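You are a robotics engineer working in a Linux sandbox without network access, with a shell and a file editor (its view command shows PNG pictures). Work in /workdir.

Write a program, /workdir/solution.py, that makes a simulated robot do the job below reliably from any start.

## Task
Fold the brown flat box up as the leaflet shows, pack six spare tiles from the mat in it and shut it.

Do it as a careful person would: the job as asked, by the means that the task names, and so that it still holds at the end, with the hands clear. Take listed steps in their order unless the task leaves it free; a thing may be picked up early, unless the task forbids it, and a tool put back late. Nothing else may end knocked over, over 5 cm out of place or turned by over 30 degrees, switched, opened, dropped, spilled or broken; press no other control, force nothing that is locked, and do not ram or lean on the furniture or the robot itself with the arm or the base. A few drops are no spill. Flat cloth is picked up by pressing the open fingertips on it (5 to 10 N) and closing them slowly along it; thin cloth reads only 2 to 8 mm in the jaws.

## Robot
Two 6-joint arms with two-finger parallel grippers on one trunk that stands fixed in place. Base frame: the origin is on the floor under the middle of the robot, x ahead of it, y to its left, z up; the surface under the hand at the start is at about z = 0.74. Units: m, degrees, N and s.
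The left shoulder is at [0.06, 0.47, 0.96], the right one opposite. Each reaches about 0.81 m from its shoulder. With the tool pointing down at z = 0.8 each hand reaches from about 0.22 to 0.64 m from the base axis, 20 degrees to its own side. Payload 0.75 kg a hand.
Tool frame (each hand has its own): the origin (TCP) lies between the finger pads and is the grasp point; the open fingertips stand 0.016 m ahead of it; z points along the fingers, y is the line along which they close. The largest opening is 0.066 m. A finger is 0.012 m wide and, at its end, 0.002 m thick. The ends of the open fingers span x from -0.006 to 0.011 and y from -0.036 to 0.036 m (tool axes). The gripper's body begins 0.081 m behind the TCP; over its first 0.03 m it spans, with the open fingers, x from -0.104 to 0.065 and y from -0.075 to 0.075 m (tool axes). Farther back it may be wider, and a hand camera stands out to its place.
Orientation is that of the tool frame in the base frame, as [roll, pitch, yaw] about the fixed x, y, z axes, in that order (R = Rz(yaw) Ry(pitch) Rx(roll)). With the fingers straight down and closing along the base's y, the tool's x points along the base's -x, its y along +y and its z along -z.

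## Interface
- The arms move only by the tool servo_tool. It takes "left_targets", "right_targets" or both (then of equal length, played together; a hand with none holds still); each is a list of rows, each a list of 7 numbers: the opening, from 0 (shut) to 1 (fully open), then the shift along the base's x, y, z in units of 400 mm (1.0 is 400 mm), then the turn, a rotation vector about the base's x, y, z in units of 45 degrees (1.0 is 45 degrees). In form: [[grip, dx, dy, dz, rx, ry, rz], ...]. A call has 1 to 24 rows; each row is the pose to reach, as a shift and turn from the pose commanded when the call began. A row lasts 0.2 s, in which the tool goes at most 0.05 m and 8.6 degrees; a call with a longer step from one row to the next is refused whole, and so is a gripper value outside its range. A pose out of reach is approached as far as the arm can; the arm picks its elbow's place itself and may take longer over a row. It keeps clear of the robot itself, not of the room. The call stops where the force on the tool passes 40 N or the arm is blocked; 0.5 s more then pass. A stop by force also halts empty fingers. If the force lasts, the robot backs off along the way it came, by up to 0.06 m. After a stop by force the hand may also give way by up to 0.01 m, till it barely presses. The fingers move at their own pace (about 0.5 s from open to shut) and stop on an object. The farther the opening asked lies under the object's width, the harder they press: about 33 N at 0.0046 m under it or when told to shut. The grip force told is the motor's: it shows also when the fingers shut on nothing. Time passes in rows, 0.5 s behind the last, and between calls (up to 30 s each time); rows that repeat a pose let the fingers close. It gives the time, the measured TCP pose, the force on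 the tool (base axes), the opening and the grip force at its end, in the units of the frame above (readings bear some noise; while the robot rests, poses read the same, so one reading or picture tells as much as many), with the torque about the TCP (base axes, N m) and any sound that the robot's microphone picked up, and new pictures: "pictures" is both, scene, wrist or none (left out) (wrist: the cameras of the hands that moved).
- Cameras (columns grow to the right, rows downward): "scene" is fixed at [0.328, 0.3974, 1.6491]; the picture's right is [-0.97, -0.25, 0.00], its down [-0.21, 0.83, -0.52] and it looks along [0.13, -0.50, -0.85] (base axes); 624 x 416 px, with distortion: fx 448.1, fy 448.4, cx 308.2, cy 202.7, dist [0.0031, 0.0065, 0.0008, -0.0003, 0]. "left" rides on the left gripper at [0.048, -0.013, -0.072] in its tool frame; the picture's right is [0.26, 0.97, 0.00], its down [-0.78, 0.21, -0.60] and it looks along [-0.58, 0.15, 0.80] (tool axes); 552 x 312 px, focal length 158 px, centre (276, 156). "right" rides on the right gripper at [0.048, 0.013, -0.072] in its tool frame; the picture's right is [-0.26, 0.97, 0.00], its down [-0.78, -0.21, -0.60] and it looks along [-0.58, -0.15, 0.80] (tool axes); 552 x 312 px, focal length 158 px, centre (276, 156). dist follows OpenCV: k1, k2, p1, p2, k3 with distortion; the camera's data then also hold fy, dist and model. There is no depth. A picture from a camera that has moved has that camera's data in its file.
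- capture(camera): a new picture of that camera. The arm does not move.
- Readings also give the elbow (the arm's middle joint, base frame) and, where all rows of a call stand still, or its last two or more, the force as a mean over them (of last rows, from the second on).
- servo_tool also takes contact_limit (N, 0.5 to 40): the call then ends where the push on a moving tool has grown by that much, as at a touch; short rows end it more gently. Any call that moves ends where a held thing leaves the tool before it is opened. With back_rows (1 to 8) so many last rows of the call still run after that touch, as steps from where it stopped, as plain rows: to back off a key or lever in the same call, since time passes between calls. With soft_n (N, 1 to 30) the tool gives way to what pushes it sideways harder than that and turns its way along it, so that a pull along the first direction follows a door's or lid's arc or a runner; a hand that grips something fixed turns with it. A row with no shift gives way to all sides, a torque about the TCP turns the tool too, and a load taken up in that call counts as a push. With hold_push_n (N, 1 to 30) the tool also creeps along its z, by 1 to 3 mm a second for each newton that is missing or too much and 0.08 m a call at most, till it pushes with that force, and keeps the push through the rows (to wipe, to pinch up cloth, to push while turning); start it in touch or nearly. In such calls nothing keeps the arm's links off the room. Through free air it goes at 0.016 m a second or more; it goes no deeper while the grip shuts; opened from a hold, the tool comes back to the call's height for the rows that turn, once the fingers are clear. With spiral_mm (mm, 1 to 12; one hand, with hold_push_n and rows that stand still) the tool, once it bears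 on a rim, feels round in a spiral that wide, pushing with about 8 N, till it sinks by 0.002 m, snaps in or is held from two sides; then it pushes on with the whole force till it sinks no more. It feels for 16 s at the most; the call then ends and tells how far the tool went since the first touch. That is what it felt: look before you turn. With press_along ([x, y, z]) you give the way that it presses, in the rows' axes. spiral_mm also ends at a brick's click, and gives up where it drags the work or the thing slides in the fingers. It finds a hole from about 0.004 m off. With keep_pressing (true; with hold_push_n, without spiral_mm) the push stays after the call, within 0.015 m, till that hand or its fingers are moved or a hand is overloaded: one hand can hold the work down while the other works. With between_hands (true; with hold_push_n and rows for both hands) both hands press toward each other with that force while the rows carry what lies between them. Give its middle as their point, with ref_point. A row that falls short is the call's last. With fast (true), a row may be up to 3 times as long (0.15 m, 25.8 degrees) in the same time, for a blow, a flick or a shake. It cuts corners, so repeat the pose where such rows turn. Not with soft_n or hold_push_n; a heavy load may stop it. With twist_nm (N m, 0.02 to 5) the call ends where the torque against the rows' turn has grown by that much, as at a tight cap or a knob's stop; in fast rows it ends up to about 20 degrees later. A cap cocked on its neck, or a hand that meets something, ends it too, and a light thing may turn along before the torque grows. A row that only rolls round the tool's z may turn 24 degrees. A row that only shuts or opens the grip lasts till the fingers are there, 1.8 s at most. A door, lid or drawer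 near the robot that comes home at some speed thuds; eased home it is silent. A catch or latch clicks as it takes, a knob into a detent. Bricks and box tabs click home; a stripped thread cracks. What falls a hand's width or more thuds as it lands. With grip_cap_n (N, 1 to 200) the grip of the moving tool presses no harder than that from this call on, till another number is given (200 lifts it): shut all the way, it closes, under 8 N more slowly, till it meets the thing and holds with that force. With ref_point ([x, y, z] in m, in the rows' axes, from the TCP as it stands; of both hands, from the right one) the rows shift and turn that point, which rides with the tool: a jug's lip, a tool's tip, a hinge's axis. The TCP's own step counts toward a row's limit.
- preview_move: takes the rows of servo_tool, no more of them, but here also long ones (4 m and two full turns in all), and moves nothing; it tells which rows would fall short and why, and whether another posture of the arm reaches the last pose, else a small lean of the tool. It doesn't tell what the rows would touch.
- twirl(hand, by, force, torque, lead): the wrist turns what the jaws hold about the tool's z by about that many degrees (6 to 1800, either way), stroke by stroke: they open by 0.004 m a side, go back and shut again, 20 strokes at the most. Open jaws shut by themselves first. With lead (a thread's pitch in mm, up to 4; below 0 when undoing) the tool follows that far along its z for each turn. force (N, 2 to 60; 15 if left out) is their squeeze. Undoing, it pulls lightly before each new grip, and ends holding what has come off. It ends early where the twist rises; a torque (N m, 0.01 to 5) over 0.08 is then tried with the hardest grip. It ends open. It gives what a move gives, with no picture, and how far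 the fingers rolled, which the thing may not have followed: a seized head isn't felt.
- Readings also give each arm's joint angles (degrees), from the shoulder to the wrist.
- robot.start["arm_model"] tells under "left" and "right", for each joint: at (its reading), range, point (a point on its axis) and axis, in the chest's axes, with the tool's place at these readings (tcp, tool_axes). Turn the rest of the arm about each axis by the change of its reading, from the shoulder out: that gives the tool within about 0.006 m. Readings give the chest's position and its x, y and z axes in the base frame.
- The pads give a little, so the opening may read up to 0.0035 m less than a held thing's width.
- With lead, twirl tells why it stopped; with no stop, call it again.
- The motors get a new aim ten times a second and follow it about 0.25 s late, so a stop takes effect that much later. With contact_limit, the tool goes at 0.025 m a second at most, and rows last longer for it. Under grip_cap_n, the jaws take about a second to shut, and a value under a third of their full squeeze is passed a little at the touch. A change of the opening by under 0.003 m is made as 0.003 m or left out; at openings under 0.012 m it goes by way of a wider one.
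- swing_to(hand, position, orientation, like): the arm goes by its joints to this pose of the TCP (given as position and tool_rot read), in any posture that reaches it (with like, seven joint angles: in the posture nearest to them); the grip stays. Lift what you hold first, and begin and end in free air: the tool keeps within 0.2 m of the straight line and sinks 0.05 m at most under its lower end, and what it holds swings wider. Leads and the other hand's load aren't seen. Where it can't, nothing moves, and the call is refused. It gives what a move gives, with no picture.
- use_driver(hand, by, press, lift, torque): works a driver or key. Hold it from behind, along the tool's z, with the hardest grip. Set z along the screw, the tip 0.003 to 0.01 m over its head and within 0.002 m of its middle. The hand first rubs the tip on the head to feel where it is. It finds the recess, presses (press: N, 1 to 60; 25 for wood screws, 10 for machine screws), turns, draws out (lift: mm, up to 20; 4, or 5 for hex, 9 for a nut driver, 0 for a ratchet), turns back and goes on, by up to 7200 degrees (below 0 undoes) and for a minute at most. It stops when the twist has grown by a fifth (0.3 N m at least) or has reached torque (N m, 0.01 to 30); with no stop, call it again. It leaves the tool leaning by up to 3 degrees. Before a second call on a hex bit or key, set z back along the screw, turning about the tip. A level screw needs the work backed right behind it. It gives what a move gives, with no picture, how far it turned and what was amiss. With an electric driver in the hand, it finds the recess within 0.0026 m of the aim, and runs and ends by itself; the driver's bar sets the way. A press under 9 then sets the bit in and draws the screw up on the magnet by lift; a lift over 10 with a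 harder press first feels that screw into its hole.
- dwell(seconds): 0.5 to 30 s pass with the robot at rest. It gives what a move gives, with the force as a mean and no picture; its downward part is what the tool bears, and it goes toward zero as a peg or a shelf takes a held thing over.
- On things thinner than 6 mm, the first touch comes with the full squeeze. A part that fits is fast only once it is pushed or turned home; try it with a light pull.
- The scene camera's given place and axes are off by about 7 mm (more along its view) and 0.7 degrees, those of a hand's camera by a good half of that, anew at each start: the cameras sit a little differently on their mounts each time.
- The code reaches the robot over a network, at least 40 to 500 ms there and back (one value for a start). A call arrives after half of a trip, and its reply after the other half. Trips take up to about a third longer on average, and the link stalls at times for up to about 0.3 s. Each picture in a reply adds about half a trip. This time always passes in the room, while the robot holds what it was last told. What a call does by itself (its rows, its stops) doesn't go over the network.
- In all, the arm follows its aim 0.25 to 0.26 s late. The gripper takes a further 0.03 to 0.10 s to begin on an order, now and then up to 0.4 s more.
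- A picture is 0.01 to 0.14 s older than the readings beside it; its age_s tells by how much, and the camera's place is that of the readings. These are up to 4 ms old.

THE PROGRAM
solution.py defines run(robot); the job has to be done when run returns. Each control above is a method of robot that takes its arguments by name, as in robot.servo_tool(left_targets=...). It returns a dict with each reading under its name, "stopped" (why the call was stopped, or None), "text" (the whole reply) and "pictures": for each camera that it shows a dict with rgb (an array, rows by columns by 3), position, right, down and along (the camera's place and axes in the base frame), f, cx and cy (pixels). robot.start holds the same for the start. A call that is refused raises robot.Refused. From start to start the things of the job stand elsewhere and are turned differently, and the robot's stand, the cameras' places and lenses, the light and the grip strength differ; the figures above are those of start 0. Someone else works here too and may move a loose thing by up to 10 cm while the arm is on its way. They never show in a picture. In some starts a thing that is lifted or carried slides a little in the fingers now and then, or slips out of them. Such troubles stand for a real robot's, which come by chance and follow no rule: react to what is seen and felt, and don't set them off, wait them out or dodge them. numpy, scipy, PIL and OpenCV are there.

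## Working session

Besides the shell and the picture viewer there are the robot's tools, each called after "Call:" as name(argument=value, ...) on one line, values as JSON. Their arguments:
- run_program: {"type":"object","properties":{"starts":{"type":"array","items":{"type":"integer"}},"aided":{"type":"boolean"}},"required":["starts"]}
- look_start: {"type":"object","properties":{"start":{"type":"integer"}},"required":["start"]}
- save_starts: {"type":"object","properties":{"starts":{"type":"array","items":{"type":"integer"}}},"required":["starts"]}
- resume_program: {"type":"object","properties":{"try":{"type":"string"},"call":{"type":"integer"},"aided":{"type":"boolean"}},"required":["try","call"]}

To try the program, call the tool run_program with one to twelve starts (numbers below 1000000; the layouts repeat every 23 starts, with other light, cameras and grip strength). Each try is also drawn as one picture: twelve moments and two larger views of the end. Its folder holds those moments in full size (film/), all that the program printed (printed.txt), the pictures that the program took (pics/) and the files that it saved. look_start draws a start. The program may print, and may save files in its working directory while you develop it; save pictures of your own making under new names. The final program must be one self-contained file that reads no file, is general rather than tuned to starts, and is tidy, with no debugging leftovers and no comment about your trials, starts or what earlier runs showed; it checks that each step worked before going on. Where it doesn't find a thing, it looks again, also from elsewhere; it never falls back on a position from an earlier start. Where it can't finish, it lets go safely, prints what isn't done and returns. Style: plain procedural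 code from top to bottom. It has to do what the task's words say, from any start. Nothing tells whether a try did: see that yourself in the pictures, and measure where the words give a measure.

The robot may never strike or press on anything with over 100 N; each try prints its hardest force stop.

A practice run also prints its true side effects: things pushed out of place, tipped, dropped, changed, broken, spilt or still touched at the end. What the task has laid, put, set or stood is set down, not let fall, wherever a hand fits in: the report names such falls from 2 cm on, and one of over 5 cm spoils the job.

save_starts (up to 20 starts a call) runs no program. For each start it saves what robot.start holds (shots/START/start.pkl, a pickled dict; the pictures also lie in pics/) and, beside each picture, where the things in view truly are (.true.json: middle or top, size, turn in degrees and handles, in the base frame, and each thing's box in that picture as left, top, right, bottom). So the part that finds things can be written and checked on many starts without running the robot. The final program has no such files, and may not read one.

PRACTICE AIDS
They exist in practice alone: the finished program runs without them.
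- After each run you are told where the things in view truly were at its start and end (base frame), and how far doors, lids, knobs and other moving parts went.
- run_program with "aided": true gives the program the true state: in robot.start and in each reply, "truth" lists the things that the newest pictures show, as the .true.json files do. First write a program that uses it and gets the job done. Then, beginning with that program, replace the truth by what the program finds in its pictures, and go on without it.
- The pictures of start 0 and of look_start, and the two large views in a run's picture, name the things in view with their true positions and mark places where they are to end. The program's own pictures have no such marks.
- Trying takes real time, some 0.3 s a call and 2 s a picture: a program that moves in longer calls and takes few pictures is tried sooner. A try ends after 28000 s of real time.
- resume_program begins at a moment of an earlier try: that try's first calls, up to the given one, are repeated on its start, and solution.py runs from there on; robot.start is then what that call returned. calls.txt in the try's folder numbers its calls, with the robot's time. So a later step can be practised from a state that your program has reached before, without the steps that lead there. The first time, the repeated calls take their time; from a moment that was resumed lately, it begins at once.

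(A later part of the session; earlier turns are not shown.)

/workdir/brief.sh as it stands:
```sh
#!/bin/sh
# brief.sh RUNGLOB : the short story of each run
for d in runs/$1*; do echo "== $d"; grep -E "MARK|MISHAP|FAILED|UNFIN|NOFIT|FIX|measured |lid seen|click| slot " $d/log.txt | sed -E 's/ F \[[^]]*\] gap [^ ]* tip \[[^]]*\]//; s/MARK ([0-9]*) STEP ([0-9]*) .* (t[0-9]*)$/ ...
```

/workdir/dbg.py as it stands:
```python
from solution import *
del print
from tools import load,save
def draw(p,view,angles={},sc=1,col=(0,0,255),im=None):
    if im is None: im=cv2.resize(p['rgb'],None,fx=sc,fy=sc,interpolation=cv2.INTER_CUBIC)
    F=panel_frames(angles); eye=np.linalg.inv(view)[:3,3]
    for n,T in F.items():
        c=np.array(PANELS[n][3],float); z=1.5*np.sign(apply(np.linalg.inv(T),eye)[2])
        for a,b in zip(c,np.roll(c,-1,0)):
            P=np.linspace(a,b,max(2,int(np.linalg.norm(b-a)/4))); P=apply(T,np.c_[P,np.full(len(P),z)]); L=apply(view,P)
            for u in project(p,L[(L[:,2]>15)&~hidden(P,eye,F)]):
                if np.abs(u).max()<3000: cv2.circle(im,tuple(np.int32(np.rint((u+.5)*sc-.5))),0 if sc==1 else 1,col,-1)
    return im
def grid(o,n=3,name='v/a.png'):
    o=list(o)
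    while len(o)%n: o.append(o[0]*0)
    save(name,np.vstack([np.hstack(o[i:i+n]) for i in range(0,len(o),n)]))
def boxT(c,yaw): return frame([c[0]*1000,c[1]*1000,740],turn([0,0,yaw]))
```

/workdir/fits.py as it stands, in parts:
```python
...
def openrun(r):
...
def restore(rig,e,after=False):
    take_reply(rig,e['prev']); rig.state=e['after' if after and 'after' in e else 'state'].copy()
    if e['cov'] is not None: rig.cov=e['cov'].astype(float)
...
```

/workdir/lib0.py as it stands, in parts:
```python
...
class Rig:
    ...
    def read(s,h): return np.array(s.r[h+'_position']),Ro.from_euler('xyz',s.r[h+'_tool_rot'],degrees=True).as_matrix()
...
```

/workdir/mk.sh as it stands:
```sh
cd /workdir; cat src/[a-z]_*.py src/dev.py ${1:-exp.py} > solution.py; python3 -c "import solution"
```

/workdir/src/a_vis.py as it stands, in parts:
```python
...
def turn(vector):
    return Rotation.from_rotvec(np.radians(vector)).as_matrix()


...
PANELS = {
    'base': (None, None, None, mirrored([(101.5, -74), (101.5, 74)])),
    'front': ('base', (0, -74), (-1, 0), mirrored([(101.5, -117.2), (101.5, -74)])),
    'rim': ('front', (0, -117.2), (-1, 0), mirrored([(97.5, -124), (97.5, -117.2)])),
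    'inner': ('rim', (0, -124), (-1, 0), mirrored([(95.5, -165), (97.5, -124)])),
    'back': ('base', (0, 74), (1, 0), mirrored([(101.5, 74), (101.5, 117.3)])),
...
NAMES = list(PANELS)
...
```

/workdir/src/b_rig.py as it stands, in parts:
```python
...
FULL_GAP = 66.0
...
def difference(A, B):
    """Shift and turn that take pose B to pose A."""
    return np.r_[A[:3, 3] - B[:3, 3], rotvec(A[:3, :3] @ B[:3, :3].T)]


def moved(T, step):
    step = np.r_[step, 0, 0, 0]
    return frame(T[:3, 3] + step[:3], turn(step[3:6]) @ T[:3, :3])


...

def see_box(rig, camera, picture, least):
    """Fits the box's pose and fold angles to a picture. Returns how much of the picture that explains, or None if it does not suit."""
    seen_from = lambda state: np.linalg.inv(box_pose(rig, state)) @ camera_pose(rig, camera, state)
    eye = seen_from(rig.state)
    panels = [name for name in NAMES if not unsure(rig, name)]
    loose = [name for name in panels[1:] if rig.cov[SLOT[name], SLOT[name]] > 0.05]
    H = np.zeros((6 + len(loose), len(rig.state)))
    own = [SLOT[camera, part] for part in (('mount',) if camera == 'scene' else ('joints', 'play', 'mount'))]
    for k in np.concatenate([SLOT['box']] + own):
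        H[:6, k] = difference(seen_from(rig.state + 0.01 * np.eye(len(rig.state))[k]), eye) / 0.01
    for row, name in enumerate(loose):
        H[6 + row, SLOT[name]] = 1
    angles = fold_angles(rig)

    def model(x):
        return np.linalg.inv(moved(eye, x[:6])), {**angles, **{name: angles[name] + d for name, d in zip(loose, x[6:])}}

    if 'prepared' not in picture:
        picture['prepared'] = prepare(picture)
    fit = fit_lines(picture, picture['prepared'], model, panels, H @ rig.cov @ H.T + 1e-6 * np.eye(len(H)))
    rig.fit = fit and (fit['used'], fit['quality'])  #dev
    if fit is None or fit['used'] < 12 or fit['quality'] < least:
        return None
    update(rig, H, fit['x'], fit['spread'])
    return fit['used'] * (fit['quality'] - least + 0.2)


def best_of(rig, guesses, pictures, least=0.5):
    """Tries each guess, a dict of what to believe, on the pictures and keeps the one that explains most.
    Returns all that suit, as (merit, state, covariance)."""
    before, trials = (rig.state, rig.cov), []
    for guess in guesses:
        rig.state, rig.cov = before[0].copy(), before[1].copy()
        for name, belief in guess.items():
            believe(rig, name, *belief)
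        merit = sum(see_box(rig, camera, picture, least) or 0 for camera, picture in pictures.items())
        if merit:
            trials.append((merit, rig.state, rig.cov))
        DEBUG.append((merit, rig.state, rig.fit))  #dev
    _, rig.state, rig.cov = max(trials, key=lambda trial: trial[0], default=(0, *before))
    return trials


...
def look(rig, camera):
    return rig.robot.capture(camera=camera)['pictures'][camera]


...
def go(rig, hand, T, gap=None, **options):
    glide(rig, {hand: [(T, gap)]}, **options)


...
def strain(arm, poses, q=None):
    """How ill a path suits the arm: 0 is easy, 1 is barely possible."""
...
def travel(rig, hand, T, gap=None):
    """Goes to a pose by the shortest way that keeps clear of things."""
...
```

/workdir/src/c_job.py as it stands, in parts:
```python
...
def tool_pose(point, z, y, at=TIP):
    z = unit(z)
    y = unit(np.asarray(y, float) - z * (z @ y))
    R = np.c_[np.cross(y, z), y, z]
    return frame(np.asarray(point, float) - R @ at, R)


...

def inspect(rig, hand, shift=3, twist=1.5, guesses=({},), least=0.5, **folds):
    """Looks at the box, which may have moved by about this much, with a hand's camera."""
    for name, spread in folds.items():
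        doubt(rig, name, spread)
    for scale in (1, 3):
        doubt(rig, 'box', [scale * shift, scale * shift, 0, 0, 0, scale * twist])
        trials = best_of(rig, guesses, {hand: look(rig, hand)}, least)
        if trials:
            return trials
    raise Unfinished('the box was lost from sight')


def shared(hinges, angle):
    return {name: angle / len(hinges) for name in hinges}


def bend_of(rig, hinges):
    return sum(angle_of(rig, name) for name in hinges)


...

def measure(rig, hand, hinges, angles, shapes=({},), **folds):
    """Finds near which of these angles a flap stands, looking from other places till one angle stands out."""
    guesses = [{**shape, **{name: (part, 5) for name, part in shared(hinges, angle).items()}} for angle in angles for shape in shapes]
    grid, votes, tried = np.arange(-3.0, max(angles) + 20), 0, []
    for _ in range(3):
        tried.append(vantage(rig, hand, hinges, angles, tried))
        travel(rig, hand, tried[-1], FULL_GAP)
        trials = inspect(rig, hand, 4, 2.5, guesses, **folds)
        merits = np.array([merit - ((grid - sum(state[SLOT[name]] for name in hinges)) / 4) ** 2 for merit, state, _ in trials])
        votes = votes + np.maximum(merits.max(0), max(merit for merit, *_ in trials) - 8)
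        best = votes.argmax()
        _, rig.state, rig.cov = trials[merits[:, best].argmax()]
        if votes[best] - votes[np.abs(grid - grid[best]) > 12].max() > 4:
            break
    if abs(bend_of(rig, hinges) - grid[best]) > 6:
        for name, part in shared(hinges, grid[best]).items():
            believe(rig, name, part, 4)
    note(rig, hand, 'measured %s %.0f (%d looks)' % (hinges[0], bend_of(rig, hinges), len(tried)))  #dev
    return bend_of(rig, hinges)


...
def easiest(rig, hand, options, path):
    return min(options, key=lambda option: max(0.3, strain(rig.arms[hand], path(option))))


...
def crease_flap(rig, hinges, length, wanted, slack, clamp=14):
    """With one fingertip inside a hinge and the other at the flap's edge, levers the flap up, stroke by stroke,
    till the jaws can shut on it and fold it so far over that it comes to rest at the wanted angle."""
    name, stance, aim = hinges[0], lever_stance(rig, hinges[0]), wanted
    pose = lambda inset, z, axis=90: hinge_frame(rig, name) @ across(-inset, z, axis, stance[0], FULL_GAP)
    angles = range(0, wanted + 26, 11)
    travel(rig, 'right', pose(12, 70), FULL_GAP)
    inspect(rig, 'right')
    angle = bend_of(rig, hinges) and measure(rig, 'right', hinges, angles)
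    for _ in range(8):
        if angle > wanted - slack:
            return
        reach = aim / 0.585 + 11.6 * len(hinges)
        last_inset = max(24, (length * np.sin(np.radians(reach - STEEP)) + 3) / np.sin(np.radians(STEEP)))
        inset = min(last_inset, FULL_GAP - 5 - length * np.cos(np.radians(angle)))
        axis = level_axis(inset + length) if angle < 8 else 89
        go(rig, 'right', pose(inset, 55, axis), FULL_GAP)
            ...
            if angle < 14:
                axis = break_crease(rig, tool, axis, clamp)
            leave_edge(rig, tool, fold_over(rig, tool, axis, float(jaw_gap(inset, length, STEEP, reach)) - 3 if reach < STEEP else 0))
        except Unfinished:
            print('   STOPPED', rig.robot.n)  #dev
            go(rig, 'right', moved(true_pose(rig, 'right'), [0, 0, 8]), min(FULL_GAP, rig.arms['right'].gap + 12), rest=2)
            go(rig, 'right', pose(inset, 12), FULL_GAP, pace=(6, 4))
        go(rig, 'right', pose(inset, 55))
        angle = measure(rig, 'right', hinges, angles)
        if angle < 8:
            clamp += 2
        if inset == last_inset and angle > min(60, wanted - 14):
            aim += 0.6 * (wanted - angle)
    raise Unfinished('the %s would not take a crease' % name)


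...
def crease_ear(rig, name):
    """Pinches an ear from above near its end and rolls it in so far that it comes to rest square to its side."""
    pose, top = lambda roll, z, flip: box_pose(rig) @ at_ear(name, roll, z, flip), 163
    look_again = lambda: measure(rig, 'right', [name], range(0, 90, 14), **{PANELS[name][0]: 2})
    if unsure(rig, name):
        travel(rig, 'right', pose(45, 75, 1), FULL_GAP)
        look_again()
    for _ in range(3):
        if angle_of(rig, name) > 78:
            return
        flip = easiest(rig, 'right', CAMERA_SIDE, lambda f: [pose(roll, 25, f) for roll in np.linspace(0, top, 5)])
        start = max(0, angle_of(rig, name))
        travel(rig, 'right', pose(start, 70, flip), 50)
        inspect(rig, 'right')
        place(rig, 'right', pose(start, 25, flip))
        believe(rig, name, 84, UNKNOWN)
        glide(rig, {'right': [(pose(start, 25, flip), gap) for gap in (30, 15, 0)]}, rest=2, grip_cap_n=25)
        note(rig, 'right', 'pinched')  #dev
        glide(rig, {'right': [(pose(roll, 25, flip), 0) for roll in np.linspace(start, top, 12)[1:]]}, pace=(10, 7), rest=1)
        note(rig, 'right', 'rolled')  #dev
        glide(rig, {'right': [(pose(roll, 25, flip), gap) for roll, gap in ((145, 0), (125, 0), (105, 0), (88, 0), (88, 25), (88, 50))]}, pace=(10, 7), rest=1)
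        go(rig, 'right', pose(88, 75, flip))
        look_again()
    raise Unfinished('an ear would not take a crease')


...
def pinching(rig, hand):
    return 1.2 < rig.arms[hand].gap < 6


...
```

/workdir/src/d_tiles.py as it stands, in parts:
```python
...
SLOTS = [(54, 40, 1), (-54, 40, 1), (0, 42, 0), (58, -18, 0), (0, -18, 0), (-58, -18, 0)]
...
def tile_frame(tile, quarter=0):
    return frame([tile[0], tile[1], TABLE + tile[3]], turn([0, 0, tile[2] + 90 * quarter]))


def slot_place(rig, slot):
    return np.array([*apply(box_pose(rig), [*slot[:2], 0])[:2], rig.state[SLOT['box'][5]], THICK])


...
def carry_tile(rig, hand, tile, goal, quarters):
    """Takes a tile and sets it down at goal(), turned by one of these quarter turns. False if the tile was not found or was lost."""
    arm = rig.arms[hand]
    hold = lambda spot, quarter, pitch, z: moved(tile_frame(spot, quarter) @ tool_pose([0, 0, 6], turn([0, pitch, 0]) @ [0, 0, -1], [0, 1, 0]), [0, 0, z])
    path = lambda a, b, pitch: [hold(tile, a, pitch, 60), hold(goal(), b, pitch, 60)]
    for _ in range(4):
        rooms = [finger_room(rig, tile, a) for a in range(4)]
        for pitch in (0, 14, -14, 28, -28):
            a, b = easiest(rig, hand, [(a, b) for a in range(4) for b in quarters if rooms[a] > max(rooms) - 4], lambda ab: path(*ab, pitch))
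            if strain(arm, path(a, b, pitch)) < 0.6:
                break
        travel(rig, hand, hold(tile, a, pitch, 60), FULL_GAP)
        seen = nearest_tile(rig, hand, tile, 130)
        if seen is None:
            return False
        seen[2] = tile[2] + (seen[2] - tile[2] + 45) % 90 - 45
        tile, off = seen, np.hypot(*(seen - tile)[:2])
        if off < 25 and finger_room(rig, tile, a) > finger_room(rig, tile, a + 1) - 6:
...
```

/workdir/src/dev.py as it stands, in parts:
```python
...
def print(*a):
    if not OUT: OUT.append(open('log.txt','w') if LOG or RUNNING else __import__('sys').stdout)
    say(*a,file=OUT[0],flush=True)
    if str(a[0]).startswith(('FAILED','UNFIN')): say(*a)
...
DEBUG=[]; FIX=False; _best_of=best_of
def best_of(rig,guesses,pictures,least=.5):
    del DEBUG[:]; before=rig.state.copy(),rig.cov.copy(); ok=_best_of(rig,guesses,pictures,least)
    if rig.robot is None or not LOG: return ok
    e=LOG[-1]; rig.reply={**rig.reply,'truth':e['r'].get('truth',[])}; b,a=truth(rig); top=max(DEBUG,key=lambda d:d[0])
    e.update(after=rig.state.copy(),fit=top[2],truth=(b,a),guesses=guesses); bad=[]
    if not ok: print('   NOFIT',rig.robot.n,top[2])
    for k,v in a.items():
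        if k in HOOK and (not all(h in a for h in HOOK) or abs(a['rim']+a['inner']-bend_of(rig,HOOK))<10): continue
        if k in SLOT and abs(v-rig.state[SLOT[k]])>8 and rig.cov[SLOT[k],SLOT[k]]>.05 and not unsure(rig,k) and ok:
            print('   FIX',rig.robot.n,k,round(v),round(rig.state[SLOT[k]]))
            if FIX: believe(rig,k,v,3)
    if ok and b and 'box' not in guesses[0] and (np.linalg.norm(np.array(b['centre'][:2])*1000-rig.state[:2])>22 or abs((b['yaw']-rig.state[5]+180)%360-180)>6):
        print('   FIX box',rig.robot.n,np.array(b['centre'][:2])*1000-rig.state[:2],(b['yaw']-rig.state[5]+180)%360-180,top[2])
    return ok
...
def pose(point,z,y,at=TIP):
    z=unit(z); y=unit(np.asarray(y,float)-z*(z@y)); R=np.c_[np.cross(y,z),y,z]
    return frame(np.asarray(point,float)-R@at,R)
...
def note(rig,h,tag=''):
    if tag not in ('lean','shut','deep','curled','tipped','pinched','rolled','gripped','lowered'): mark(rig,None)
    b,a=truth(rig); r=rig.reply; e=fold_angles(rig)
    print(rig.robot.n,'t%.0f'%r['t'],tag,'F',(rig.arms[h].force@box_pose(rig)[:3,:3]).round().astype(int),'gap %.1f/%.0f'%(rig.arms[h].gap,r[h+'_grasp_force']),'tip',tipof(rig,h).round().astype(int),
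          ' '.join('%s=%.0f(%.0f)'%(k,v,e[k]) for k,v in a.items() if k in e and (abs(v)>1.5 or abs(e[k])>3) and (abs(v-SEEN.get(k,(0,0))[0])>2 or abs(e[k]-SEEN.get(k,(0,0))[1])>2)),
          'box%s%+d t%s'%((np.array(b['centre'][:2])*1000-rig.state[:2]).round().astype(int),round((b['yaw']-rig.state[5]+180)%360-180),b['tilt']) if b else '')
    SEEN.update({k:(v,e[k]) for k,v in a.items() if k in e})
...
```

```bash
cd /workdir; python3 - <<'EOF'
import re
def sub(f,a,b):
    s=open(f).read(); assert s.count(a)==1,(f,a,s.count(a)); open(f,'w').write(s.replace(a,b))
sub('src/b_rig.py','''def see_box(rig, camera, picture, least):
    """Fits the box's pose and fold angles to a picture. Returns how much of the picture that explains, or None if it does not suit."""''',
'''def see_box(rig, camera, picture, least, tested):
    """Fits the box's pose and fold angles to a picture. Returns how much of the picture that explains, or None if it does not suit.
    The lines of tested panels have to be sharp to count, as a shadow's edge may pass for one."""''')
sub('src/b_rig.py','''    return fit['used'] * (fit['quality'] - least + 0.2)
''','''    return np.nansum(fit['hit'] - least + 0.2 - 0.4 * np.isin(NAMES, tested)[fit['found']['index']])
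''')
sub('src/b_rig.py','def best_of(rig, guesses, pictures, least=0.5):','def best_of(rig, guesses, pictures, least=0.5, tested=()):')
sub('src/b_rig.py','''        merit = sum(see_box(rig, camera, picture, least) or 0 for camera, picture in pictures.items())
''','''        merit = sum(see_box(rig, camera, picture, least, tested) or 0 for camera, picture in pictures.items())
''')
sub('src/c_job.py','guesses=({},), least=0.5, **folds):','guesses=({},), least=0.5, tested=(), **folds):')
sub('src/c_job.py','{hand: look(rig, hand)}, least)','{hand: look(rig, hand)}, least, tested)')
sub('src/c_job.py','''def measure(rig, hand, hinges, angles, shapes=({},), **folds):
    """Finds near which of these angles a flap stands, looking from other places till one angle stands out."""
    guesses = [{**shape, **{name: (part, 5) for name, part in shared(hinges, angle).items()}} for angle in angles for shape in shapes]
    grid, votes, tried = np.arange(-3.0, max(angles) + 20), 0, []
''','''def measure(rig, hand, hinges, angles, likely, **folds):
    """Finds near which of these angles a flap stands, looking from other places till one angle stands out.
    An angle under the likely one needs more evidence."""
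    guesses = [{name: (part, 5) for name, part in shared(hinges, angle).items()} for angle in angles]
    grid, tried = np.arange(-3.0, max(angles) + 20), []
    votes = -np.clip((likely - grid) / 4, 0, 7)
''')
sub('src/c_job.py','trials = inspect(rig, hand, 4, 2.5, guesses, **folds)','trials = inspect(rig, hand, 4, 2.5, guesses, tested=hinges, **folds)')
sub('src/c_job.py','in trials) - 8)','in trials) - 5)')
sub('src/c_job.py',"angle = bend_of(rig, hinges) and measure(rig, 'right', hinges, angles)","angle = bend_of(rig, hinges) and measure(rig, 'right', hinges, angles, bend_of(rig, hinges) - 6)")
sub('src/c_job.py',"        angle = measure(rig, 'right', hinges, angles)\n","        angle = measure(rig, 'right', hinges, angles, min(angle + 14, wanted - 8))\n")
sub('src/c_job.py',"look_again = lambda: measure(rig, 'right', [name], range(0, 90, 14), **{PANELS[name][0]: 2})","look_again = lambda likely: measure(rig, 'right', [name], range(0, 90, 14), likely, **{PANELS[name][0]: 2})")
sub('src/c_job.py',"        travel(rig, 'right', pose(45, 75, 1), FULL_GAP)\n        look_again()","        travel(rig, 'right', pose(45, 75, 1), FULL_GAP)\n        look_again(0)")
sub('src/c_job.py',"""        note(rig, 'right', 'rolled')  #dev
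""","""        note(rig, 'right', 'rolled')  #dev
        held = pinching(rig, 'right')
""")
sub('src/c_job.py',"        go(rig, 'right', pose(88, 75, flip))\n        look_again()","        go(rig, 'right', pose(88, 75, flip))\n        look_again(80 if held else start)")
sub('src/dev.py','def best_of(rig,guesses,pictures,least=.5):','def best_of(rig,guesses,pictures,least=.5,tested=()):')
sub('src/dev.py','_best_of(rig,guesses,pictures,least)','_best_of(rig,guesses,pictures,least,tested)')
EOF
grep -n "measure(" src/*.py; grep -h " rolled " runs/09*/log.txt runs/087*/log.txt | cut -c1-70; grep -n -B12 -A12 "MISHAP" runs/090_start47/log.txt | cut -c1-220 | tail -60
```

```text
src/c_job.py:92:def measure(rig, hand, hinges, angles, likely, **folds):
src/c_job.py:347:    angle = bend_of(rig, hinges) and measure(rig, 'right', hinges, angles, bend_of(rig, hinges) - 6)
src/c_job.py:371:        angle = measure(rig, 'right', hinges, angles, min(angle + 14, wanted - 8))
src/c_job.py:387:    look_again = lambda likely: measure(rig, 'right', [name], range(0, 90, 14), likely, **{PANELS[name][0]: 2})
181 t310 rolled F [-8 -1 -3] gap 2.3/33 tip [86 35 25] bearR=158(84) s
196 t343 rolled F [-4 -4 -3] gap 2.3/33 tip [ 87 -35  25] fearR=158(84
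230 t410 rolled F [11  2  5] gap 2.3/33 tip [-88  35  26] bearL=158(84
246 t445 rolled F [ 8 -2  1] gap 2.9/33 tip [-87 -38  23] fearL=154(84
179 t312 rolled F [-6 -1 -3] gap 2.0/33 tip [85 33 27] bearR=159(84) s
199 t352 rolled F [0 2 0] gap 2.0/32 tip [ 93 -29  22] fearR=157(84) b
245 t440 rolled F [11  2  4] gap 3.1/32 tip [-88  36  25] bearL=156(84
258 t470 rolled F [10  0  3] gap 2.0/34 tip [-88 -34  28] fearL=159(84
231 t410 rolled F [-7  0 -3] gap 2.2/33 tip [86 34 25] bearR=158(84) s
248 t446 rolled F [-5 -4 -3] gap 2.2/31 tip [ 87 -36  26] fearR=158(84
275 t499 rolled F [11  3  3] gap 3.0/33 tip [-88  37  24] bearL=155(84
291 t531 rolled F [ 7 -3  1] gap 2.2/33 tip [-89 -38  25] fearL=156(84
226 t394 rolled F [-6  3  0] gap 2.3/33 tip [85 36 26] bearR=157(84) s
243 t427 rolled F [-8 -2 -4] gap 2.8/33 tip [86 34 24] bearR=157(84) i
261 t464 rolled F [-3 -1 -2] gap 2.2/33 tip [ 89 -34  24] fearR=158(84
299 t539 rolled F [12  3  4] gap 2.5/33 tip [-86  37  25] bearL=156(84
314 t570 rolled F [10 -1  2] gap 2.2/33 tip [-88 -37  26] fearL=157(84
183 t318 rolled F [-5  0  0] gap 1.9/33 tip [86 33 28] bearR=160(84) b
199 t351 rolled F [-5 -3 -3] gap 2.1/33 tip [ 88 -36  26] fearR=159(84
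235 t418 rolled F [11  3  4] gap 2.7/33 tip [-88  37  26] bearL=157(84
251 t451 rolled F [ 8 -1  2] gap 2.5/33 tip [-88 -38  24] fearL=156(84
180 t350 rolled F [-5  2 -3] gap 2.5/30 tip [87 37 26] bearR=157(84) s
199 t392 rolled F [-4 -1  0] gap 1.9/30 tip [ 89 -31  26] fearR=159(84
233 t464 rolled F [11  3  5] gap 2.5/30 tip [-88  35  28] bearL=158(84
247 t497 rolled F [10  0  4] gap 2.2/30 tip [-89 -37  26] fearL=157(84
267-811 t1372 gripped F [2 0 7] gap 44.3/22 tip [ -52 -152    6]  box[-2 -1]+0 t0
268-816 t1382 lowered F [1 0 7] gap 44.3/23 tip [ 1 41  8]  box[-2 -1]+0 t0
269-820 slot (0, 42, 0) seen [ 1. 42.] true [[58, 38, 12], [-50, 41, 12], [6, 42, 12]]
270-830 t1403 gripped F [ 1 -3  1] gap 44.3/22 tip [-255 -236   13]  box[-4 -2]+0 t0
271-834 t1411 lowered F [0 2 2] gap 44.3/22 tip [ -47 -148    4]  box[-4 -2]+0 t0
272-847 t1432 gripped F [0 1 5] gap 44.3/22 tip [ -47 -149    6]  box[-4 -2]+0 t0
273-852 t1442 lowered F [2 0 7] gap 44.3/23 tip [ 59 -19   9]  box[-4 -2]+0 t0
274-856 slot (58, -18, 0) seen [ 57. -17.] true [[57, 40, 12], [-51, 43, 12], [5, 44, 12], [62, -16, 12]]
275-869 t1466 gripped F [-1  0  6] gap 44.3/23 tip [-225 -351   12]  box[-2 -3]+0 t0
276-874 t1476 lowered F [0 1 1] gap 44.3/23 tip [ -48 -144    6]  box[-2 -3]+0 t0
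277-885 t1495 gripped F [-1  0  6] gap 44.3/23 tip [ -50 -149    7]  box[-2 -3]+0 t0
278-  call 886 stopped in row 5 (right hand): the held thing left the tool; the commanded pose is now the measured one
279:MISHAP 886 a move was cut short: stopped in row 5 (right hand): the held thing left the tool; the commanded pose is now the measured one
280-ferry [292.   -8.  214.8   0. ]
281-909 t1537 gripped F [ 0 -2  5] gap 44.3/23 tip [-301 -311   13] tuck=94(93) box[-2 -1]+0 t0
282-912 t1545 lowered F [ 0 -4  0] gap 44.3/23 tip [ -38 -228    3]  box[-2 -1]+0 t0
283-926 t1574 gripped F [-2 -2  7] gap 44.3/22 tip [ -38 -230    4]  box[-2 -1]+0 t0
284:MISHAP 926 the right hand cannot reach the work
285-ferry [264.  -92.  214.8   0. ]
286-965 t1646 gripped F [2 1 5] gap 44.3/22 tip [ -49 -151    6]  box[ 1 -3]+0 t0
287-968 t1652 lowered F [ 3  1 18] gap 44.3/22 tip [ -1 -18  13]  box[ 1 -3]+0 t0
288-972 slot (0, -18, 0) seen [  2. -21.] true [[62, 42, 12], [-47, 43, 12], [9, 45, 12], [67, -14, 12], [8, -17, 12]]
289-999 t1703 gripped F [3 2 3] gap 44.3/22 tip [ -27 -220    5]  box[-6 -6]+1 t0
290-1004 t1712 lowered F [0 0 6] gap 44.3/22 tip [-59 -18   8]  box[-6 -6]+1 t0
291-1008 slot (-58, -18, 0) seen [-66. -18.] true [[59, 42, 12], [-49, 44, 12], [7, 46, 12], [64, -14, 12], [5, -16, 12], [-61, -15, 12]]
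292-counted 6 [array([ -1., -19.]), array([ 58., -17.]), array([-56.,  43.]), array([54., 41.]), array([ 2., 44.]), array([-67., -16.])]
293-MARK 1012 STEP 13 shutting the lid t1720
294-1022 t1739 moved F [ 0  0 -3] gap 62.1/0 tip [102  -7  80]  box[ 0 -5]+0 t0
295-1033 t1761 held F [ 1 14 15] gap 2.1/32 tip [-101  -27   29] sideL=91(89) box[-7  1]-3 t0
296-1041 t1774 pinch F [ 3  8 11] gap 0.0/26 tip [ -2 284  24] tuck=41(94) wingL=61(59) box[-2 -4]+0 t0
297-1045 t1781 lifted F [ 5  1 -1] gap 0.0/25 tip [ -5 102 186]  box[-2 -4]+0 t0
298-   FIX 1048 tuck 79 103
299-1048 t1787 rest F [ 0  1 -2] gap 40.1/0 tip [ -1 209 169] tuck=79(103) box[-1 -4]+0 t0
300:MISHAP 1048 the back wall would not rise
301-[(46.4, 3, -2, 0.91), (46.3, 5, -5, 0.9), (0, 38, 0, 0.52), (0, 47, 20, 0.46), (0, 47, 42, 0.54), (23.6, 71, 45, 0.64), (13.4, 91, 64, 0.68), (32.6, 91, 85, 0.88), (28.0, 90, 87, 0.86)]
302-1067 t1836 lid seen 3 -2 F [ 1  1 -2] gap 65.9/0 tip [103 -80 130] back=0(3) box[-2 -4]+0 t0
303-1077 t1859 held F [ 2 11 16] gap 2.3/33 tip [-102  -25   28]  box[-7  1]-3 t0
304-1084 t1871 pinch F [-1  1  7] gap 2.3/14 tip [ -1 262  20] tuck=64(73) wingL=61(55) box[-2  2]-1 t0
305-1088 t1878 lifted F [1 3 1] gap 2.5/13 tip [ -1 104 192] tuck=54(73) lid=13(-2) bearL=88(83) box[-4  2]-2 t0
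306-1091 t1885 rest F [ 0  0 -3] gap 40.3/0 tip [ -4 213 169] tuck=71(74) bearL=84(83) box[0 0]+0 t0
307-   FIX 1097 wingR 62 74
308-1099 t1902 leaned F [-4  2  0] gap 65.9/0 tip [105  10 121] wingR=62(74) bearL=90(83) box[-1 -2]+0 t0
309-1109 t1918 left off F [-1  1 -1] gap 65.9/0 tip [103  13 121] wingR=62(67) wingL=61(59) lid=34(38) tuck=72(69) bearR=90(84) back=91(87) box[ 1 -3]+0 t0
310-   miss {'left': array([ 1.5, -0.7,  1.9]), 'right': array([-0.7,  0.1, -0.1])} {'left': array([0., 0., 0.]), 'right': array([0., 0., 0.])}
311-1112 t1920 wings 54 55 F [-2  6 -2] gap 0.0/25 tip [-113    6  115]  box[ 1 -3]+0 t0
312-   miss {'left': array([ 3.5, -0.6,  2.5]), 'right': array([-1.6,  0.9,  1.1])} {'left': array([0., 0., 0.]), 'right': array([0., 0., 0.])}
```

```bash
cd /workdir; sh mk.sh; cat > t2.py <<'EOF'
from fits import *
rig,L=openrun('090_start47'); rig.robot=None
for e in L:
    if 910<=e['n']<=930: print(e['n'],e['name'],e['prev']['right_position'],e['prev']['right_tool_rot'],e['prev']['right_joint angles'])
e=[e for e in L if e['n']==926][0]; restore(rig,e)
arm=rig.arms['right']; print(arm.limits.T)
hold = lambda spot, quarter, pitch, z: moved(tile_frame(spot, quarter) @ tool_pose([0, 0, 6], turn([0, pitch, 0]) @ [0, 0, -1], [0, 1, 0]), [0, 0, z])
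for tile in ([292,-8,214.8,0],[360,-40,214.8,0]):
  goal=slot_place(rig,SLOTS[4])
  for pitch in (0,14,-14,28,-28):
    print(pitch,[[round(strain(arm,[hold(tile,a,pitch,60),hold(goal,b,pitch,60)]),2) for b in (0,2)] for a in range(4)])
EOF
python3 t2.py; python3 fits.py 090_start47 | tail -1 | tr ')' '\n' | grep -E "\((88[0-9]|9[0-3][0-9])," | tr '\n' ' '
```

```text
910 servo_tool [0.2976, -0.4038, 0.9498] [-179.5, 0.5, 177.7] [16.1, -17.1, 0.0, 129.6, -0.7, 67.3, 18.7]
911 servo_tool [0.2976, -0.4038, 0.9498] [-179.5, 0.5, 177.7] [16.1, -17.2, 0.0, 129.6, -0.7, 67.3, 18.7]
912 servo_tool [0.2976, -0.4038, 0.9499] [-179.5, 0.5, 177.7] [16.1, -17.2, 0.0, 129.6, -0.7, 67.3, 18.7]
913 servo_tool [0.2977, -0.4038, 0.95] [-179.5, 0.5, 177.7] [16.1, -17.2, 0.0, 129.6, -0.7, 67.3, 18.7]
914 servo_tool [0.2977, -0.4038, 0.9501] [-179.5, 0.6, 177.7] [16.1, -17.2, 0.0, 129.6, -0.7, 67.3, 18.7]
915 servo_tool [0.2977, -0.4038, 0.9502] [-179.5, 0.6, 177.7] [16.1, -17.2, 0.0, 129.6, -0.7, 67.3, 18.7]
916 servo_tool [0.2977, -0.4038, 0.9502] [-179.5, 0.6, 177.7] [16.1, -17.2, 0.0, 129.6, -0.7, 67.3, 18.7]
917 servo_tool [0.2977, -0.4038, 0.9503] [-179.5, 0.6, 177.7] [16.1, -17.2, 0.0, 129.6, -0.7, 67.3, 18.7]
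918 servo_tool [0.3625, -0.236, 0.9254] [-180.0, -0.9, -83.8] [38.1, 9.7, 0.0, 104.0, -0.9, 66.8, -57.7]
919 servo_tool [0.3122, -0.0436, 0.8426] [179.0, -0.2, 14.6] [59.7, 36.0, 0.0, 78.6, -0.9, 65.9, -134.5]
920 servo_tool [0.2899, -0.0117, 0.8226] [179.2, -0.2, 32.7] [63.7, 40.8, 0.0, 74.0, -1.0, 65.4, -148.7]
921 servo_tool [0.2898, -0.0126, 0.8226] [179.0, 0.0, 32.6] [63.7, 40.8, 0.0, 74.0, -1.0, 65.6, -148.6]
922 capture [0.2898, -0.0126, 0.8226] [179.0, 0.0, 32.6] [63.7, 40.8, 0.0, 74.0, -1.0, 65.6, -148.6]
923 servo_tool [0.2862, -0.0117, 0.7898] [178.9, 0.2, 32.6] [64.0, 44.0, 0.0, 75.0, -0.9, 61.8, -148.1]
924 servo_tool [0.288, -0.0104, 0.7889] [179.1, 0.1, 32.6] [63.9, 44.3, 0.0, 74.4, -0.8, 61.8, -148.4]
925 servo_tool [0.2888, -0.0106, 0.7618] [179.2, 0.1, 32.6] [63.8, 47.2, 0.0, 74.8, -0.8, 58.5, -148.4]
926 servo_tool [0.2887, -0.0116, 0.7601] [179.1, 0.3, 32.6] [63.7, 47.3, 0.0, 74.8, -0.8, 58.6, -148.5]
927 servo_tool [0.2887, -0.0116, 0.7602] [179.1, 0.3, 32.6] [63.7, 47.3, 0.0, 74.9, -0.8, 58.5, -148.5]
928 servo_tool [0.2884, -0.0126, 0.7603] [179.0, 0.6, 32.6] [63.7, 47.3, 0.0, 74.8, -0.6, 58.8, -148.7]
929 servo_tool [0.2882, -0.0137, 0.7585] [179.0, 0.8, 32.6] [63.6, 47.4, 0.0, 75.0, -0.6, 58.8, -148.8]
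930 servo_tool [0.3925, -0.1733, 0.986] [179.1, -0.7, -66.0] [41.9, 18.6, 0.0, 79.0, -0.5, 83.5, -72.0]
[[-175. -104.    2. -175. -105. -175.]
 [ 175.   70.  178.  175.  126.  175.]]
0 [[np.float64(28.15), np.float64(0.25)], [np.float64(60.0), np.float64(0.26)], [np.float64(60.0), np.float64(0.21)], [np.float64(28.11), np.float64(0.21)]]
14 [[np.float64(1.95), np.float64(0.22)], [np.float64(60.0), np.float64(0.25)], [np.float64(51.69), np.float64(0.36)], [np.float64(1.95), np.float64(0.27)]]
-14 [[np.float64(60.0), np.float64(0.33)], [np.float64(60.0), np.float64(0.39)], [np.float64(60.0), np.float64(0.17)], [np.float64(60.0), np.float64(0.21)]]
28 [[np.float64(0.66), np.float64(0.66)], [np.float64(99.7), np.float64(0.24)], [np.float64(98.65), np.float64(98.65)], [np.float64(0.76), np.float64(0.46)]]
-28 [[np.float64(27.61), np.float64(27.61)], [np.float64(3.47), np.float64(0.75)], [np.float64(60.0), np.float64(0.33)], [np.float64(60.0), np.float64(0.59)]]
0 [[np.float64(28.15), np.float64(0.39)], [np.float64(60.0), np.float64(0.24)], [np.float64(60.0), np.float64(0.23)], [np.float64(28.11), np.float64(0.22)]]
14 [[np.float64(1.95), np.float64(0.27)], [np.float64(60.0), np.float64(0.23)], [np.float64(6.59), np.float64(0.44)], [np.float64(1.95), np.float64(0.27)]]
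-14 [[np.float64(60.0), np.float64(0.46)], [np.float64(60.0), np.float64(0.35)], [np.float64(60.0), np.float64(0.17)], [np.float64(60.0), np.float64(0.24)]]
28 [[np.float64(0.31), np.float64(0.3)], [np.float64(99.7), np.float64(0.25)], [np.float64(97.79), np.float64(97.79)], [np.float64(0.7), np.float64(0.42)]]
-28 [[np.float64(17.42), np.float64(17.42)], [np.float64(60.0), np.float64(0.69)], [np.float64(60.0), np.float64(0.24)], [np.float64(60.0), np.float64(0.67)]]
, (882, 'r', None , (900, 'l', None , (902, 'l', None , (906, 'l', None , (922, 'r', None , (934, 's', None , (936, 'r', '138/0.68' , (937, 'r', '113/0.86' 
```

```bash
cd /workdir; cat > ed.py <<'EOF'
def sub(f,a,b):
    s=open(f).read(); assert s.count(a)==1,(f,a,s.count(a)); open(f,'w').write(s.replace(a,b))
EOF
python3 - <<'EOF'
from ed import *
sub('src/d_tiles.py','''        for pitch in (0, 14, -14, 28, -28):
            a, b = easiest(rig, hand, [(a, b) for a in range(4) for b in quarters if rooms[a] > max(rooms) - 4], lambda ab: path(*ab, pitch))
''','''        turns = [(a, b) for a in range(4) for b in quarters if rooms[a] > max(rooms) - 4 and np.linalg.norm(difference(*path(a, b, 0))[3:]) < 150]
        for pitch in (0, 14, -14, 28, -28):
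            a, b = easiest(rig, hand, turns, lambda ab: path(*ab, pitch))
''')
EOF
sh mk.sh
```

```text
(no output)
```

Call:
run_program(starts=[77,48,49], aided=true)

```text
start 77: the program ran to its end; ended at 2050 s after 1136 calls; force stops 0; side effects: none; picture: runs/091_start77/film.png
truly, at the start (base frame, m): brown flat box middle [0.433, -0.313, 0.741], turned -142.0 degrees; spare tile middle [0.366, 0.091, 0.757], turned 16.0 degrees; brown flat box inside top [0.435, -0.314, 0.743], turned -142.0 degrees; spare tile middle [0.386, 0.009, 0.757], turned 18.0 degrees; spare tile middle [0.468, 0.029, 0.757], turned 8.0 degrees; spare tile middle [0.428, 0.194, 0.757], turned 9.0 degrees; spare tile middle [0.346, 0.174, 0.757], turned 11.0 degrees; spare tile middle [0.448, 0.111, 0.757], turned 21.0 degrees; brown flat box back wall middle [0.493, -0.388, 0.741], turned to -0.0 degrees (shut 90.0, open 0.0); brown flat box left side middle [0.53, -0.237, 0.741], turned to 0.0 degrees (shut 90.0, open 0.0); brown flat box front wall middle [0.374, -0.237, 0.741], turned to -0.0 degrees (shut 90.0, open 0.0); brown flat box left back ear middle [0.589, -0.312, 0.741], turned to 0.0 degrees (shut 90.0, open 0.0); brown flat box wall top middle [0.359, -0.218, 0.741], turned to -0.0 degrees (shut 90.0, open 0.0); brown flat box right side middle [0.337, -0.389, 0.741], turned to 0.0 degrees (shut 90.0, open 0.0); brown flat box left front ear middle [0.47, -0.16, 0.741], turned to -0.0 degrees (shut 90.0, open 0.0); brown flat box inner wall middle [0.344, -0.199, 0.741], turned to 0.0 degrees (shut 90.0, open 0.0)
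truly, at the end (base frame, m): brown flat box inside top [0.336, -0.168, 0.743], turned -140.0 degrees; brown flat box right lid wing middle [0.262, -0.231, 0.765], turned to 87.5 degrees (shut 90.0, open 0.0); brown flat box right side middle [0.257, -0.232, 0.763], turned to 89.4 degrees (shut 90.0, open 0.0); brown flat box back wall middle [0.382, -0.223, 0.763], turned to 90.4 degrees (shut 90.0, open 0.0); brown flat box lid middle [0.338, -0.17, 0.781], turned to 92.4 degrees (shut 90.0, open 0.0); mat middle [0.407, 0.101, 0.744], turned 14.0 degrees; brown flat box wall top middle [0.29, -0.112, 0.784], turned to 91.6 degrees (shut 90.0, open 0.0); brown flat box inner wall middle [0.292, -0.115, 0.763], turned to 87.5 degrees (shut 90.0, open 0.0); brown flat box front wall middle [0.287, -0.109, 0.763], turned to 89.3 degrees (shut 90.0, open 0.0); brown flat box left side middle [0.413, -0.102, 0.763], turned to 89.7 degrees (shut 90.0, open 0.0)
truly, parts that move: brown flat box back wall turns from 90 (shut) to 0 (open) degrees: -0 at the start, -0.5 to 90.6 on the way, 90.4 at the end; brown flat box left side turns from 90 (shut) to 0 (open) degrees: 0 at the start, 0 to 136.6 on the way, 89.7 at the end; brown flat box front wall turns from 90 (shut) to 0 (open) degrees: -0 at the start, -2 to 92.2 on the way, 89.3 at the end; brown flat box left back ear turns from 90 (shut) to 0 (open) degrees: 0 at the start, -4.4 to 157.7 on the way, 89.8 at the end; brown flat box wall top turns from 90 (shut) to 0 (open) degrees: -0 at the start, -0.1 to 110.5 on the way, 91.6 at the end; brown flat box right side turns from 90 (shut) to 0 (open) degrees: 0 at the start, 0 to 143 on the way, 89.4 at the end; brown flat box left front ear turns from 90 (shut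) to 0 (open) degrees: -0 at the start, -4.5 to 156.1 on the way, 89.5 at the end; brown flat box inner wall turns from 90 (shut) to 0 (open) degrees: 0 at the start, -5.5 to 108.9 on the way, 87.5 at the end

start 48: the program ran to its end; ended at 2057 s after 1099 calls; force stops 0; side effects: none; picture: runs/091_start48/film.png
truly, at the start (base frame, m): brown flat box middle [0.391, -0.255, 0.741], turned -108.0 degrees; spare tile middle [0.404, 0.017, 0.757], turned 145.0 degrees; brown flat box inside top [0.393, -0.256, 0.743], turned -108.0 degrees; spare tile middle [0.333, 0.062, 0.757], turned 143.0 degrees; spare tile middle [0.379, 0.134, 0.757], turned 155.0 degrees; spare tile middle [0.45, 0.088, 0.757], turned 150.0 degrees; spare tile middle [0.495, 0.16, 0.757], turned 152.0 degrees; spare tile middle [0.424, 0.205, 0.757], turned 142.0 degrees; mat middle [0.414, 0.111, 0.744], turned 148.0 degrees; brown flat box left front ear middle [0.337, -0.108, 0.741], turned to -0.0 degrees (shut 90.0, open 0.0); brown flat box inner wall middle [0.253, -0.209, 0.741], turned to -0.0 degrees (shut 90.0, open 0.0); brown flat box wall top middle [0.277, -0.217, 0.741], turned to -0.0 degrees (shut 90.0, open 0.0); brown flat box front wall middle [0.3, -0.225, 0.741], turned to -0.0 degrees (shut 90.0, open 0.0); brown flat box left side middle [0.43, -0.138, 0.741], turned to 0.0 degrees (shut 90.0, open 0.0); brown flat box right front ear middle [0.26, -0.341, 0.741], turned to -0.0 degrees (shut 90.0, open 0.0); brown flat box left back ear middle [0.52, -0.168, 0.741], turned to 0.0 degrees (shut 90.0, open 0.0)
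truly, at the end (base frame, m): brown flat box inside top [0.343, -0.17, 0.743], turned -141.0 degrees; brown flat box right lid wing middle [0.268, -0.233, 0.765], turned to 87.5 degrees (shut 90.0, open 0.0); brown flat box right side middle [0.263, -0.233, 0.763], turned to 89.4 degrees (shut 90.0, open 0.0); brown flat box back wall middle [0.389, -0.226, 0.763], turned to 89.3 degrees (shut 90.0, open 0.0); brown flat box lid middle [0.345, -0.173, 0.781], turned to 93.5 degrees (shut 90.0, open 0.0); mat middle [0.414, 0.111, 0.744], turned 148.0 degrees; brown flat box wall top middle [0.297, -0.113, 0.784], turned to 92.4 degrees (shut 90.0, open 0.0); brown flat box lid flap middle [0.302, -0.119, 0.761], turned to 86.5 degrees (shut 90.0, open 0.0); brown flat box inner wall middle [0.3, -0.116, 0.763], turned to 86.7 degrees (shut 90.0, open 0.0); brown flat box front wall middle [0.295, -0.111, 0.763], turned to 89.3 degrees (shut 90.0, open 0.0); brown flat box left side middle [0.421, -0.105, 0.763], turned to 89.6 degrees (shut 90.0, open 0.0)
truly, parts that move: brown flat box left front ear turns from 90 (shut) to 0 (open) degrees: -0 at the start, -5.7 to 156.3 on the way, 89.5 at the end; brown flat box inner wall turns from 90 (shut) to 0 (open) degrees: -0 at the start, -5.3 to 108 on the way, 86.7 at the end; brown flat box wall top turns from 90 (shut) to 0 (open) degrees: -0 at the start, -0.1 to 112.2 on the way, 92.4 at the end; brown flat box front wall turns from 90 (shut) to 0 (open) degrees: -0 at the start, -1.7 to 90.7 on the way, 89.3 at the end; brown flat box left side turns from 90 (shut) to 0 (open) degrees: 0 at the start, 0 to 137.6 on the way, 89.6 at the end; brown flat box right front ear turns from 90 (shut) to 0 (open) degrees: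 -0 at the start, -18.4 to 158 on the way, 89.5 at the end; brown flat box left back ear turns from 90 (shut) to 0 (open) degrees: 0 at the start, -5.7 to 156.2 on the way, 89.5 at the end; brown flat box right side turns from 90 (shut) to 0 (open) degrees: 0 at the start, 0 to 142.9 on the way, 89.4 at the end

start 49: the program ran to its end; ended at 1828 s after 1058 calls; force stops 1, the hardest at 40 N; side effects: none; picture: runs/091_start49/film.png
truly, at the start (base frame, m): brown flat box middle [0.39, -0.268, 0.741], turned -178.0 degrees; spare tile middle [0.467, 0.156, 0.757], turned -43.0 degrees; brown flat box inside top [0.39, -0.27, 0.743], turned -178.0 degrees; spare tile middle [0.296, 0.074, 0.757], turned -34.0 degrees; spare tile middle [0.415, 0.089, 0.757], turned -31.0 degrees; spare tile middle [0.362, 0.023, 0.757], turned -44.0 degrees; spare tile middle [0.349, 0.141, 0.757], turned -36.0 degrees; spare tile middle [0.401, 0.208, 0.757], turned -41.0 degrees; mat middle [0.382, 0.115, 0.744], turned -38.0 degrees; brown flat box right front ear middle [0.263, -0.176, 0.741], turned to -0.0 degrees (shut 90.0, open 0.0); brown flat box front wall middle [0.386, -0.173, 0.741], turned to -0.0 degrees (shut 90.0, open 0.0); brown flat box wall top middle [0.385, -0.148, 0.741], turned to -0.0 degrees (shut 90.0, open 0.0); brown flat box inner wall middle [0.384, -0.124, 0.741], turned to 0.0 degrees (shut 90.0, open 0.0); brown flat box right side middle [0.267, -0.274, 0.741], turned to 0.0 degrees (shut 90.0, open 0.0); brown flat box left front ear middle [0.508, -0.165, 0.741], turned to -0.0 degrees (shut 90.0, open 0.0); brown flat box right back ear middle [0.271, -0.369, 0.741], turned to 0.0 degrees (shut 90.0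, open 0.0)
truly, at the end (base frame, m): brown flat box inside top [0.351, -0.173, 0.743], turned -141.0 degrees; brown flat box right lid wing middle [0.277, -0.236, 0.765], turned to 87.4 degrees (shut 90.0, open 0.0); brown flat box right side middle [0.272, -0.236, 0.763], turned to 89.4 degrees (shut 90.0, open 0.0); brown flat box back wall middle [0.397, -0.229, 0.763], turned to 89.9 degrees (shut 90.0, open 0.0); brown flat box lid middle [0.353, -0.175, 0.781], turned to 92.8 degrees (shut 90.0, open 0.0); mat middle [0.381, 0.115, 0.744], turned -38.0 degrees; brown flat box wall top middle [0.305, -0.116, 0.785], turned to 88.7 degrees (shut 90.0, open 0.0); brown flat box inner wall middle [0.307, -0.119, 0.764], turned to 90.4 degrees (shut 90.0, open 0.0); brown flat box front wall middle [0.303, -0.114, 0.763], turned to 89.3 degrees (shut 90.0, open 0.0); brown flat box left side middle [0.429, -0.107, 0.763], turned to 89.4 degrees (shut 90.0, open 0.0)
truly, parts that move: brown flat box right front ear turns from 90 (shut) to 0 (open) degrees: -0 at the start, -19.9 to 158.9 on the way, 89.5 at the end; brown flat box front wall turns from 90 (shut) to 0 (open) degrees: -0 at the start, -1.4 to 89.8 on the way, 89.3 at the end; brown flat box wall top turns from 90 (shut) to 0 (open) degrees: -0 at the start, -0.2 to 111.1 on the way, 88.7 at the end; brown flat box inner wall turns from 90 (shut) to 0 (open) degrees: 0 at the start, -4.7 to 107.1 on the way, 90.4 at the end; brown flat box right side turns from 90 (shut) to 0 (open) degrees: 0 at the start, 0 to 143.4 on the way, 89.4 at the end; brown flat box left front ear turns from 90 (shut) to 0 (open) degrees: -0 at the start, -2.7 to 154.2 on the way, 89.5 at the end; brown flat box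 right back ear turns from 90 (shut) to 0 (open) degrees: 0 at the start, -19.9 to 157.9 on the way, 89.5 at the end; brown flat box back wall turns from 90 (shut) to 0 (open) degrees: -0 at the start, -0.5 to 90.6 on the way, 89.9 at the end
```

```bash
cd /workdir; ./brief.sh 091 48 | sed -E 's/[0-9]+ t[0-9]+ measured //g; s/ slot \([^)]*\) seen//g'
```

```text
== runs/091_start48
|#0 @0 t0
#1 @17 t24|call 52 stopped in row 5 (right hand): the held |sideR 28 (1 looks) sideR=25(28)|sideR 80 (2 looks) fearR=-6(0) 
#2 @89 t166|sideL 26 (1 looks) sideL=24(26|sideL 78 (1 looks) sideL=76(78
#3 @150 t285|bearR 81 (1 looks) bearR=84(81|fearR 83 (1 looks) fearR=84(83
#4 @200 t404|bearL 83 (1 looks) sideL=77(78|fearL 81 (1 looks) sideL=77(79
#5 @244 t500|rim 16 (1 looks) inner=-0(7) r|rim 34 (1 looks) inner=1(9) ri
#6 @353 t688
#7 @368 t718|call 433 stopped in row 2 (left hand): the held 
#8 @446 t837|call 454 heard: click, click
#9 @455 t851|FIX 491 wingR 37 3|wingR 33 (3 looks) wingR=37(33|wingR 61 (1 looks) wingR=63(61
#10 @517 t973|wingL 31 (2 looks) wingL=33(3|wingL 59 (1 looks) wingL=61(5
#11 @577 t1088|tuck 35 (2 looks) tuck=34(35)|tuck 69 (2 looks) tuck=71(69)
#12 @634 t1203|691 [56. 40.]|727 [-53.  42.]|call 755 stopped in row 6 (right hand): the held|MISHAP 755 stopped in row 6 (right hand): the he|call 799 stopped in row 5 (right hand): the held|MISHAP 799 stopped in row 5 (right hand): the he|848 [ 0. 38.]|892 [ 54. -19.]|922 [ -0. -21.]|963 [-58. -19.]
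#13 @967 t1829|FIX 1088 tuck 86 74|1088 t2025 lid seen 90 86 tuck=86(74) lid=93(86)|1095 t2047 lid seen 90 87 tuck=86(88)|MARK 1095 t2047|MARK 1099 end|
== runs/091_start49
|#0 @0 t0
#1 @17 t21|sideR 4 (2 looks) sideR=3(4)|sideR 35 (1 looks) sideR=34(35)|sideR 76 (1 looks) fearR=-5(0) |call 100 stopped in row 4 (right hand): the forc|sideR 86 (1 looks) fearR=-5(0)
#2 @107 t190|call 137 stopped in row 5 (right hand): the held|sideL 27 (1 looks) sideL=22(27|sideL 80 (1 looks) sideL=76(80
#3 @170 t302|bearR 80 (1 looks) bearR=84(80|fearR 82 (1 looks) fearR=84(82
#4 @216 t408|bearL 82 (1 looks) sideL=77(79|fearL 79 (1 looks) sideL=77(81
#5 @268 t513|rim 14 (1 looks) inner=-1(10) |rim 31 (1 looks) inner=0(11) r
#6 @367 t671
#7 @380 t696|call 447 stopped in row 2 (left hand): the held 
#8 @459 t799|call 465 heard: click, click
#9 @466 t810|wingR 1 (3 looks) |FIX 529 wingR 37 27|wingR 27 (1 looks) wingR=37(27|wingR 60 (1 looks) wingR=63(60
#10 @546 t956|wingL 1 (2 looks) wingL=2(1)|wingL 26 (2 looks) wingL=29(2|wingL 59 (1 looks) wingL=61(5
#11 @637 t1110|tuck 10 (2 looks) |call 697 stopped in row 2 (right hand): the held|tuck 67 (1 looks) tuck=64(67)
#12 @707 t1245|760 [56. 38.]|790 [-52.  38.]|820 [ 0. 41.]|851 [ 55. -20.]|884 [ -1. -20.]|924 [-60. -21.]
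#13 @928 t1630|FIX 967 wingR 63 55|FIX 972 wingR 63 54|FIX 977 wingR 63 54|FIX 1047 tuck 87 75|1047 t1798 lid seen 91 86 tuck=87(75) lid=93(86)|FIX 1054 tuck 87 74|1054 t1819 lid seen 91 87 |MARK 1054 t1819|MARK 1058 end|
== runs/091_start77
|#0 @0 t0
#1 @17 t23|sideR 31 (1 looks) sideR=30(31)|sideR 80 (1 looks) fearR=-5(0) 
#2 @76 t141|call 106 stopped in row 5 (right hand): the held|call 107 stopped in row 1 (right hand): the held|sideL 30 (1 looks) sideL=24(30|sideL 80 (1 looks) sideL=78(80
#3 @141 t271|bearR 83 (1 looks) bearR=84(83|fearR 85 (1 looks) fearR=84(85
#4 @196 t390|bearL 84 (1 looks) bearL=84(84|fearL 80 (1 looks) sideL=78(80
#5 @253 t508|rim 15 (1 looks) inner=-0(7) r|rim 33 (1 looks) inner=-0(12) 
#6 @363 t690
#7 @374 t714|call 446 stopped in row 3 (left hand): the held 
#8 @456 t834|call 464 heard: click, click
#9 @465 t847|wingR 33 (1 looks) wingR=39(33|wingR 67 (2 looks) wingR=66(67
#10 @525 t959|wingL 14 (1 looks) wingL=17(1|wingL 57 (1 looks) wingL=59(5
#11 @578 t1061|tuck 14 (2 looks) tuck=18(14)|call 627 stopped in row 5 (right hand): the held|tuck 58 (1 looks) tuck=55(58)|FIX 661 tuck 84 63|tuck 80 (3 looks) tuck=84(80)
#12 @661 t1217|714 [54. 40.]|750 [-53.  40.]|call 779 stopped in row 13 (right hand): the hel|MISHAP 779 stopped in row 13 (right hand): the h|833 [ 1. 41.]|871 [ 53. -19.]|927 [ -1. -20.]|991 [-61. -16.]
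#13 @996 t1825|FIX 1123 tuck 88 73|1123 t2017 lid seen 91 88 tuck=88(73) lid=92(88)|1131 t2040 lid seen 90 88 tuck=88(88)|MARK 1131 t2040|MARK 1136 end|
```

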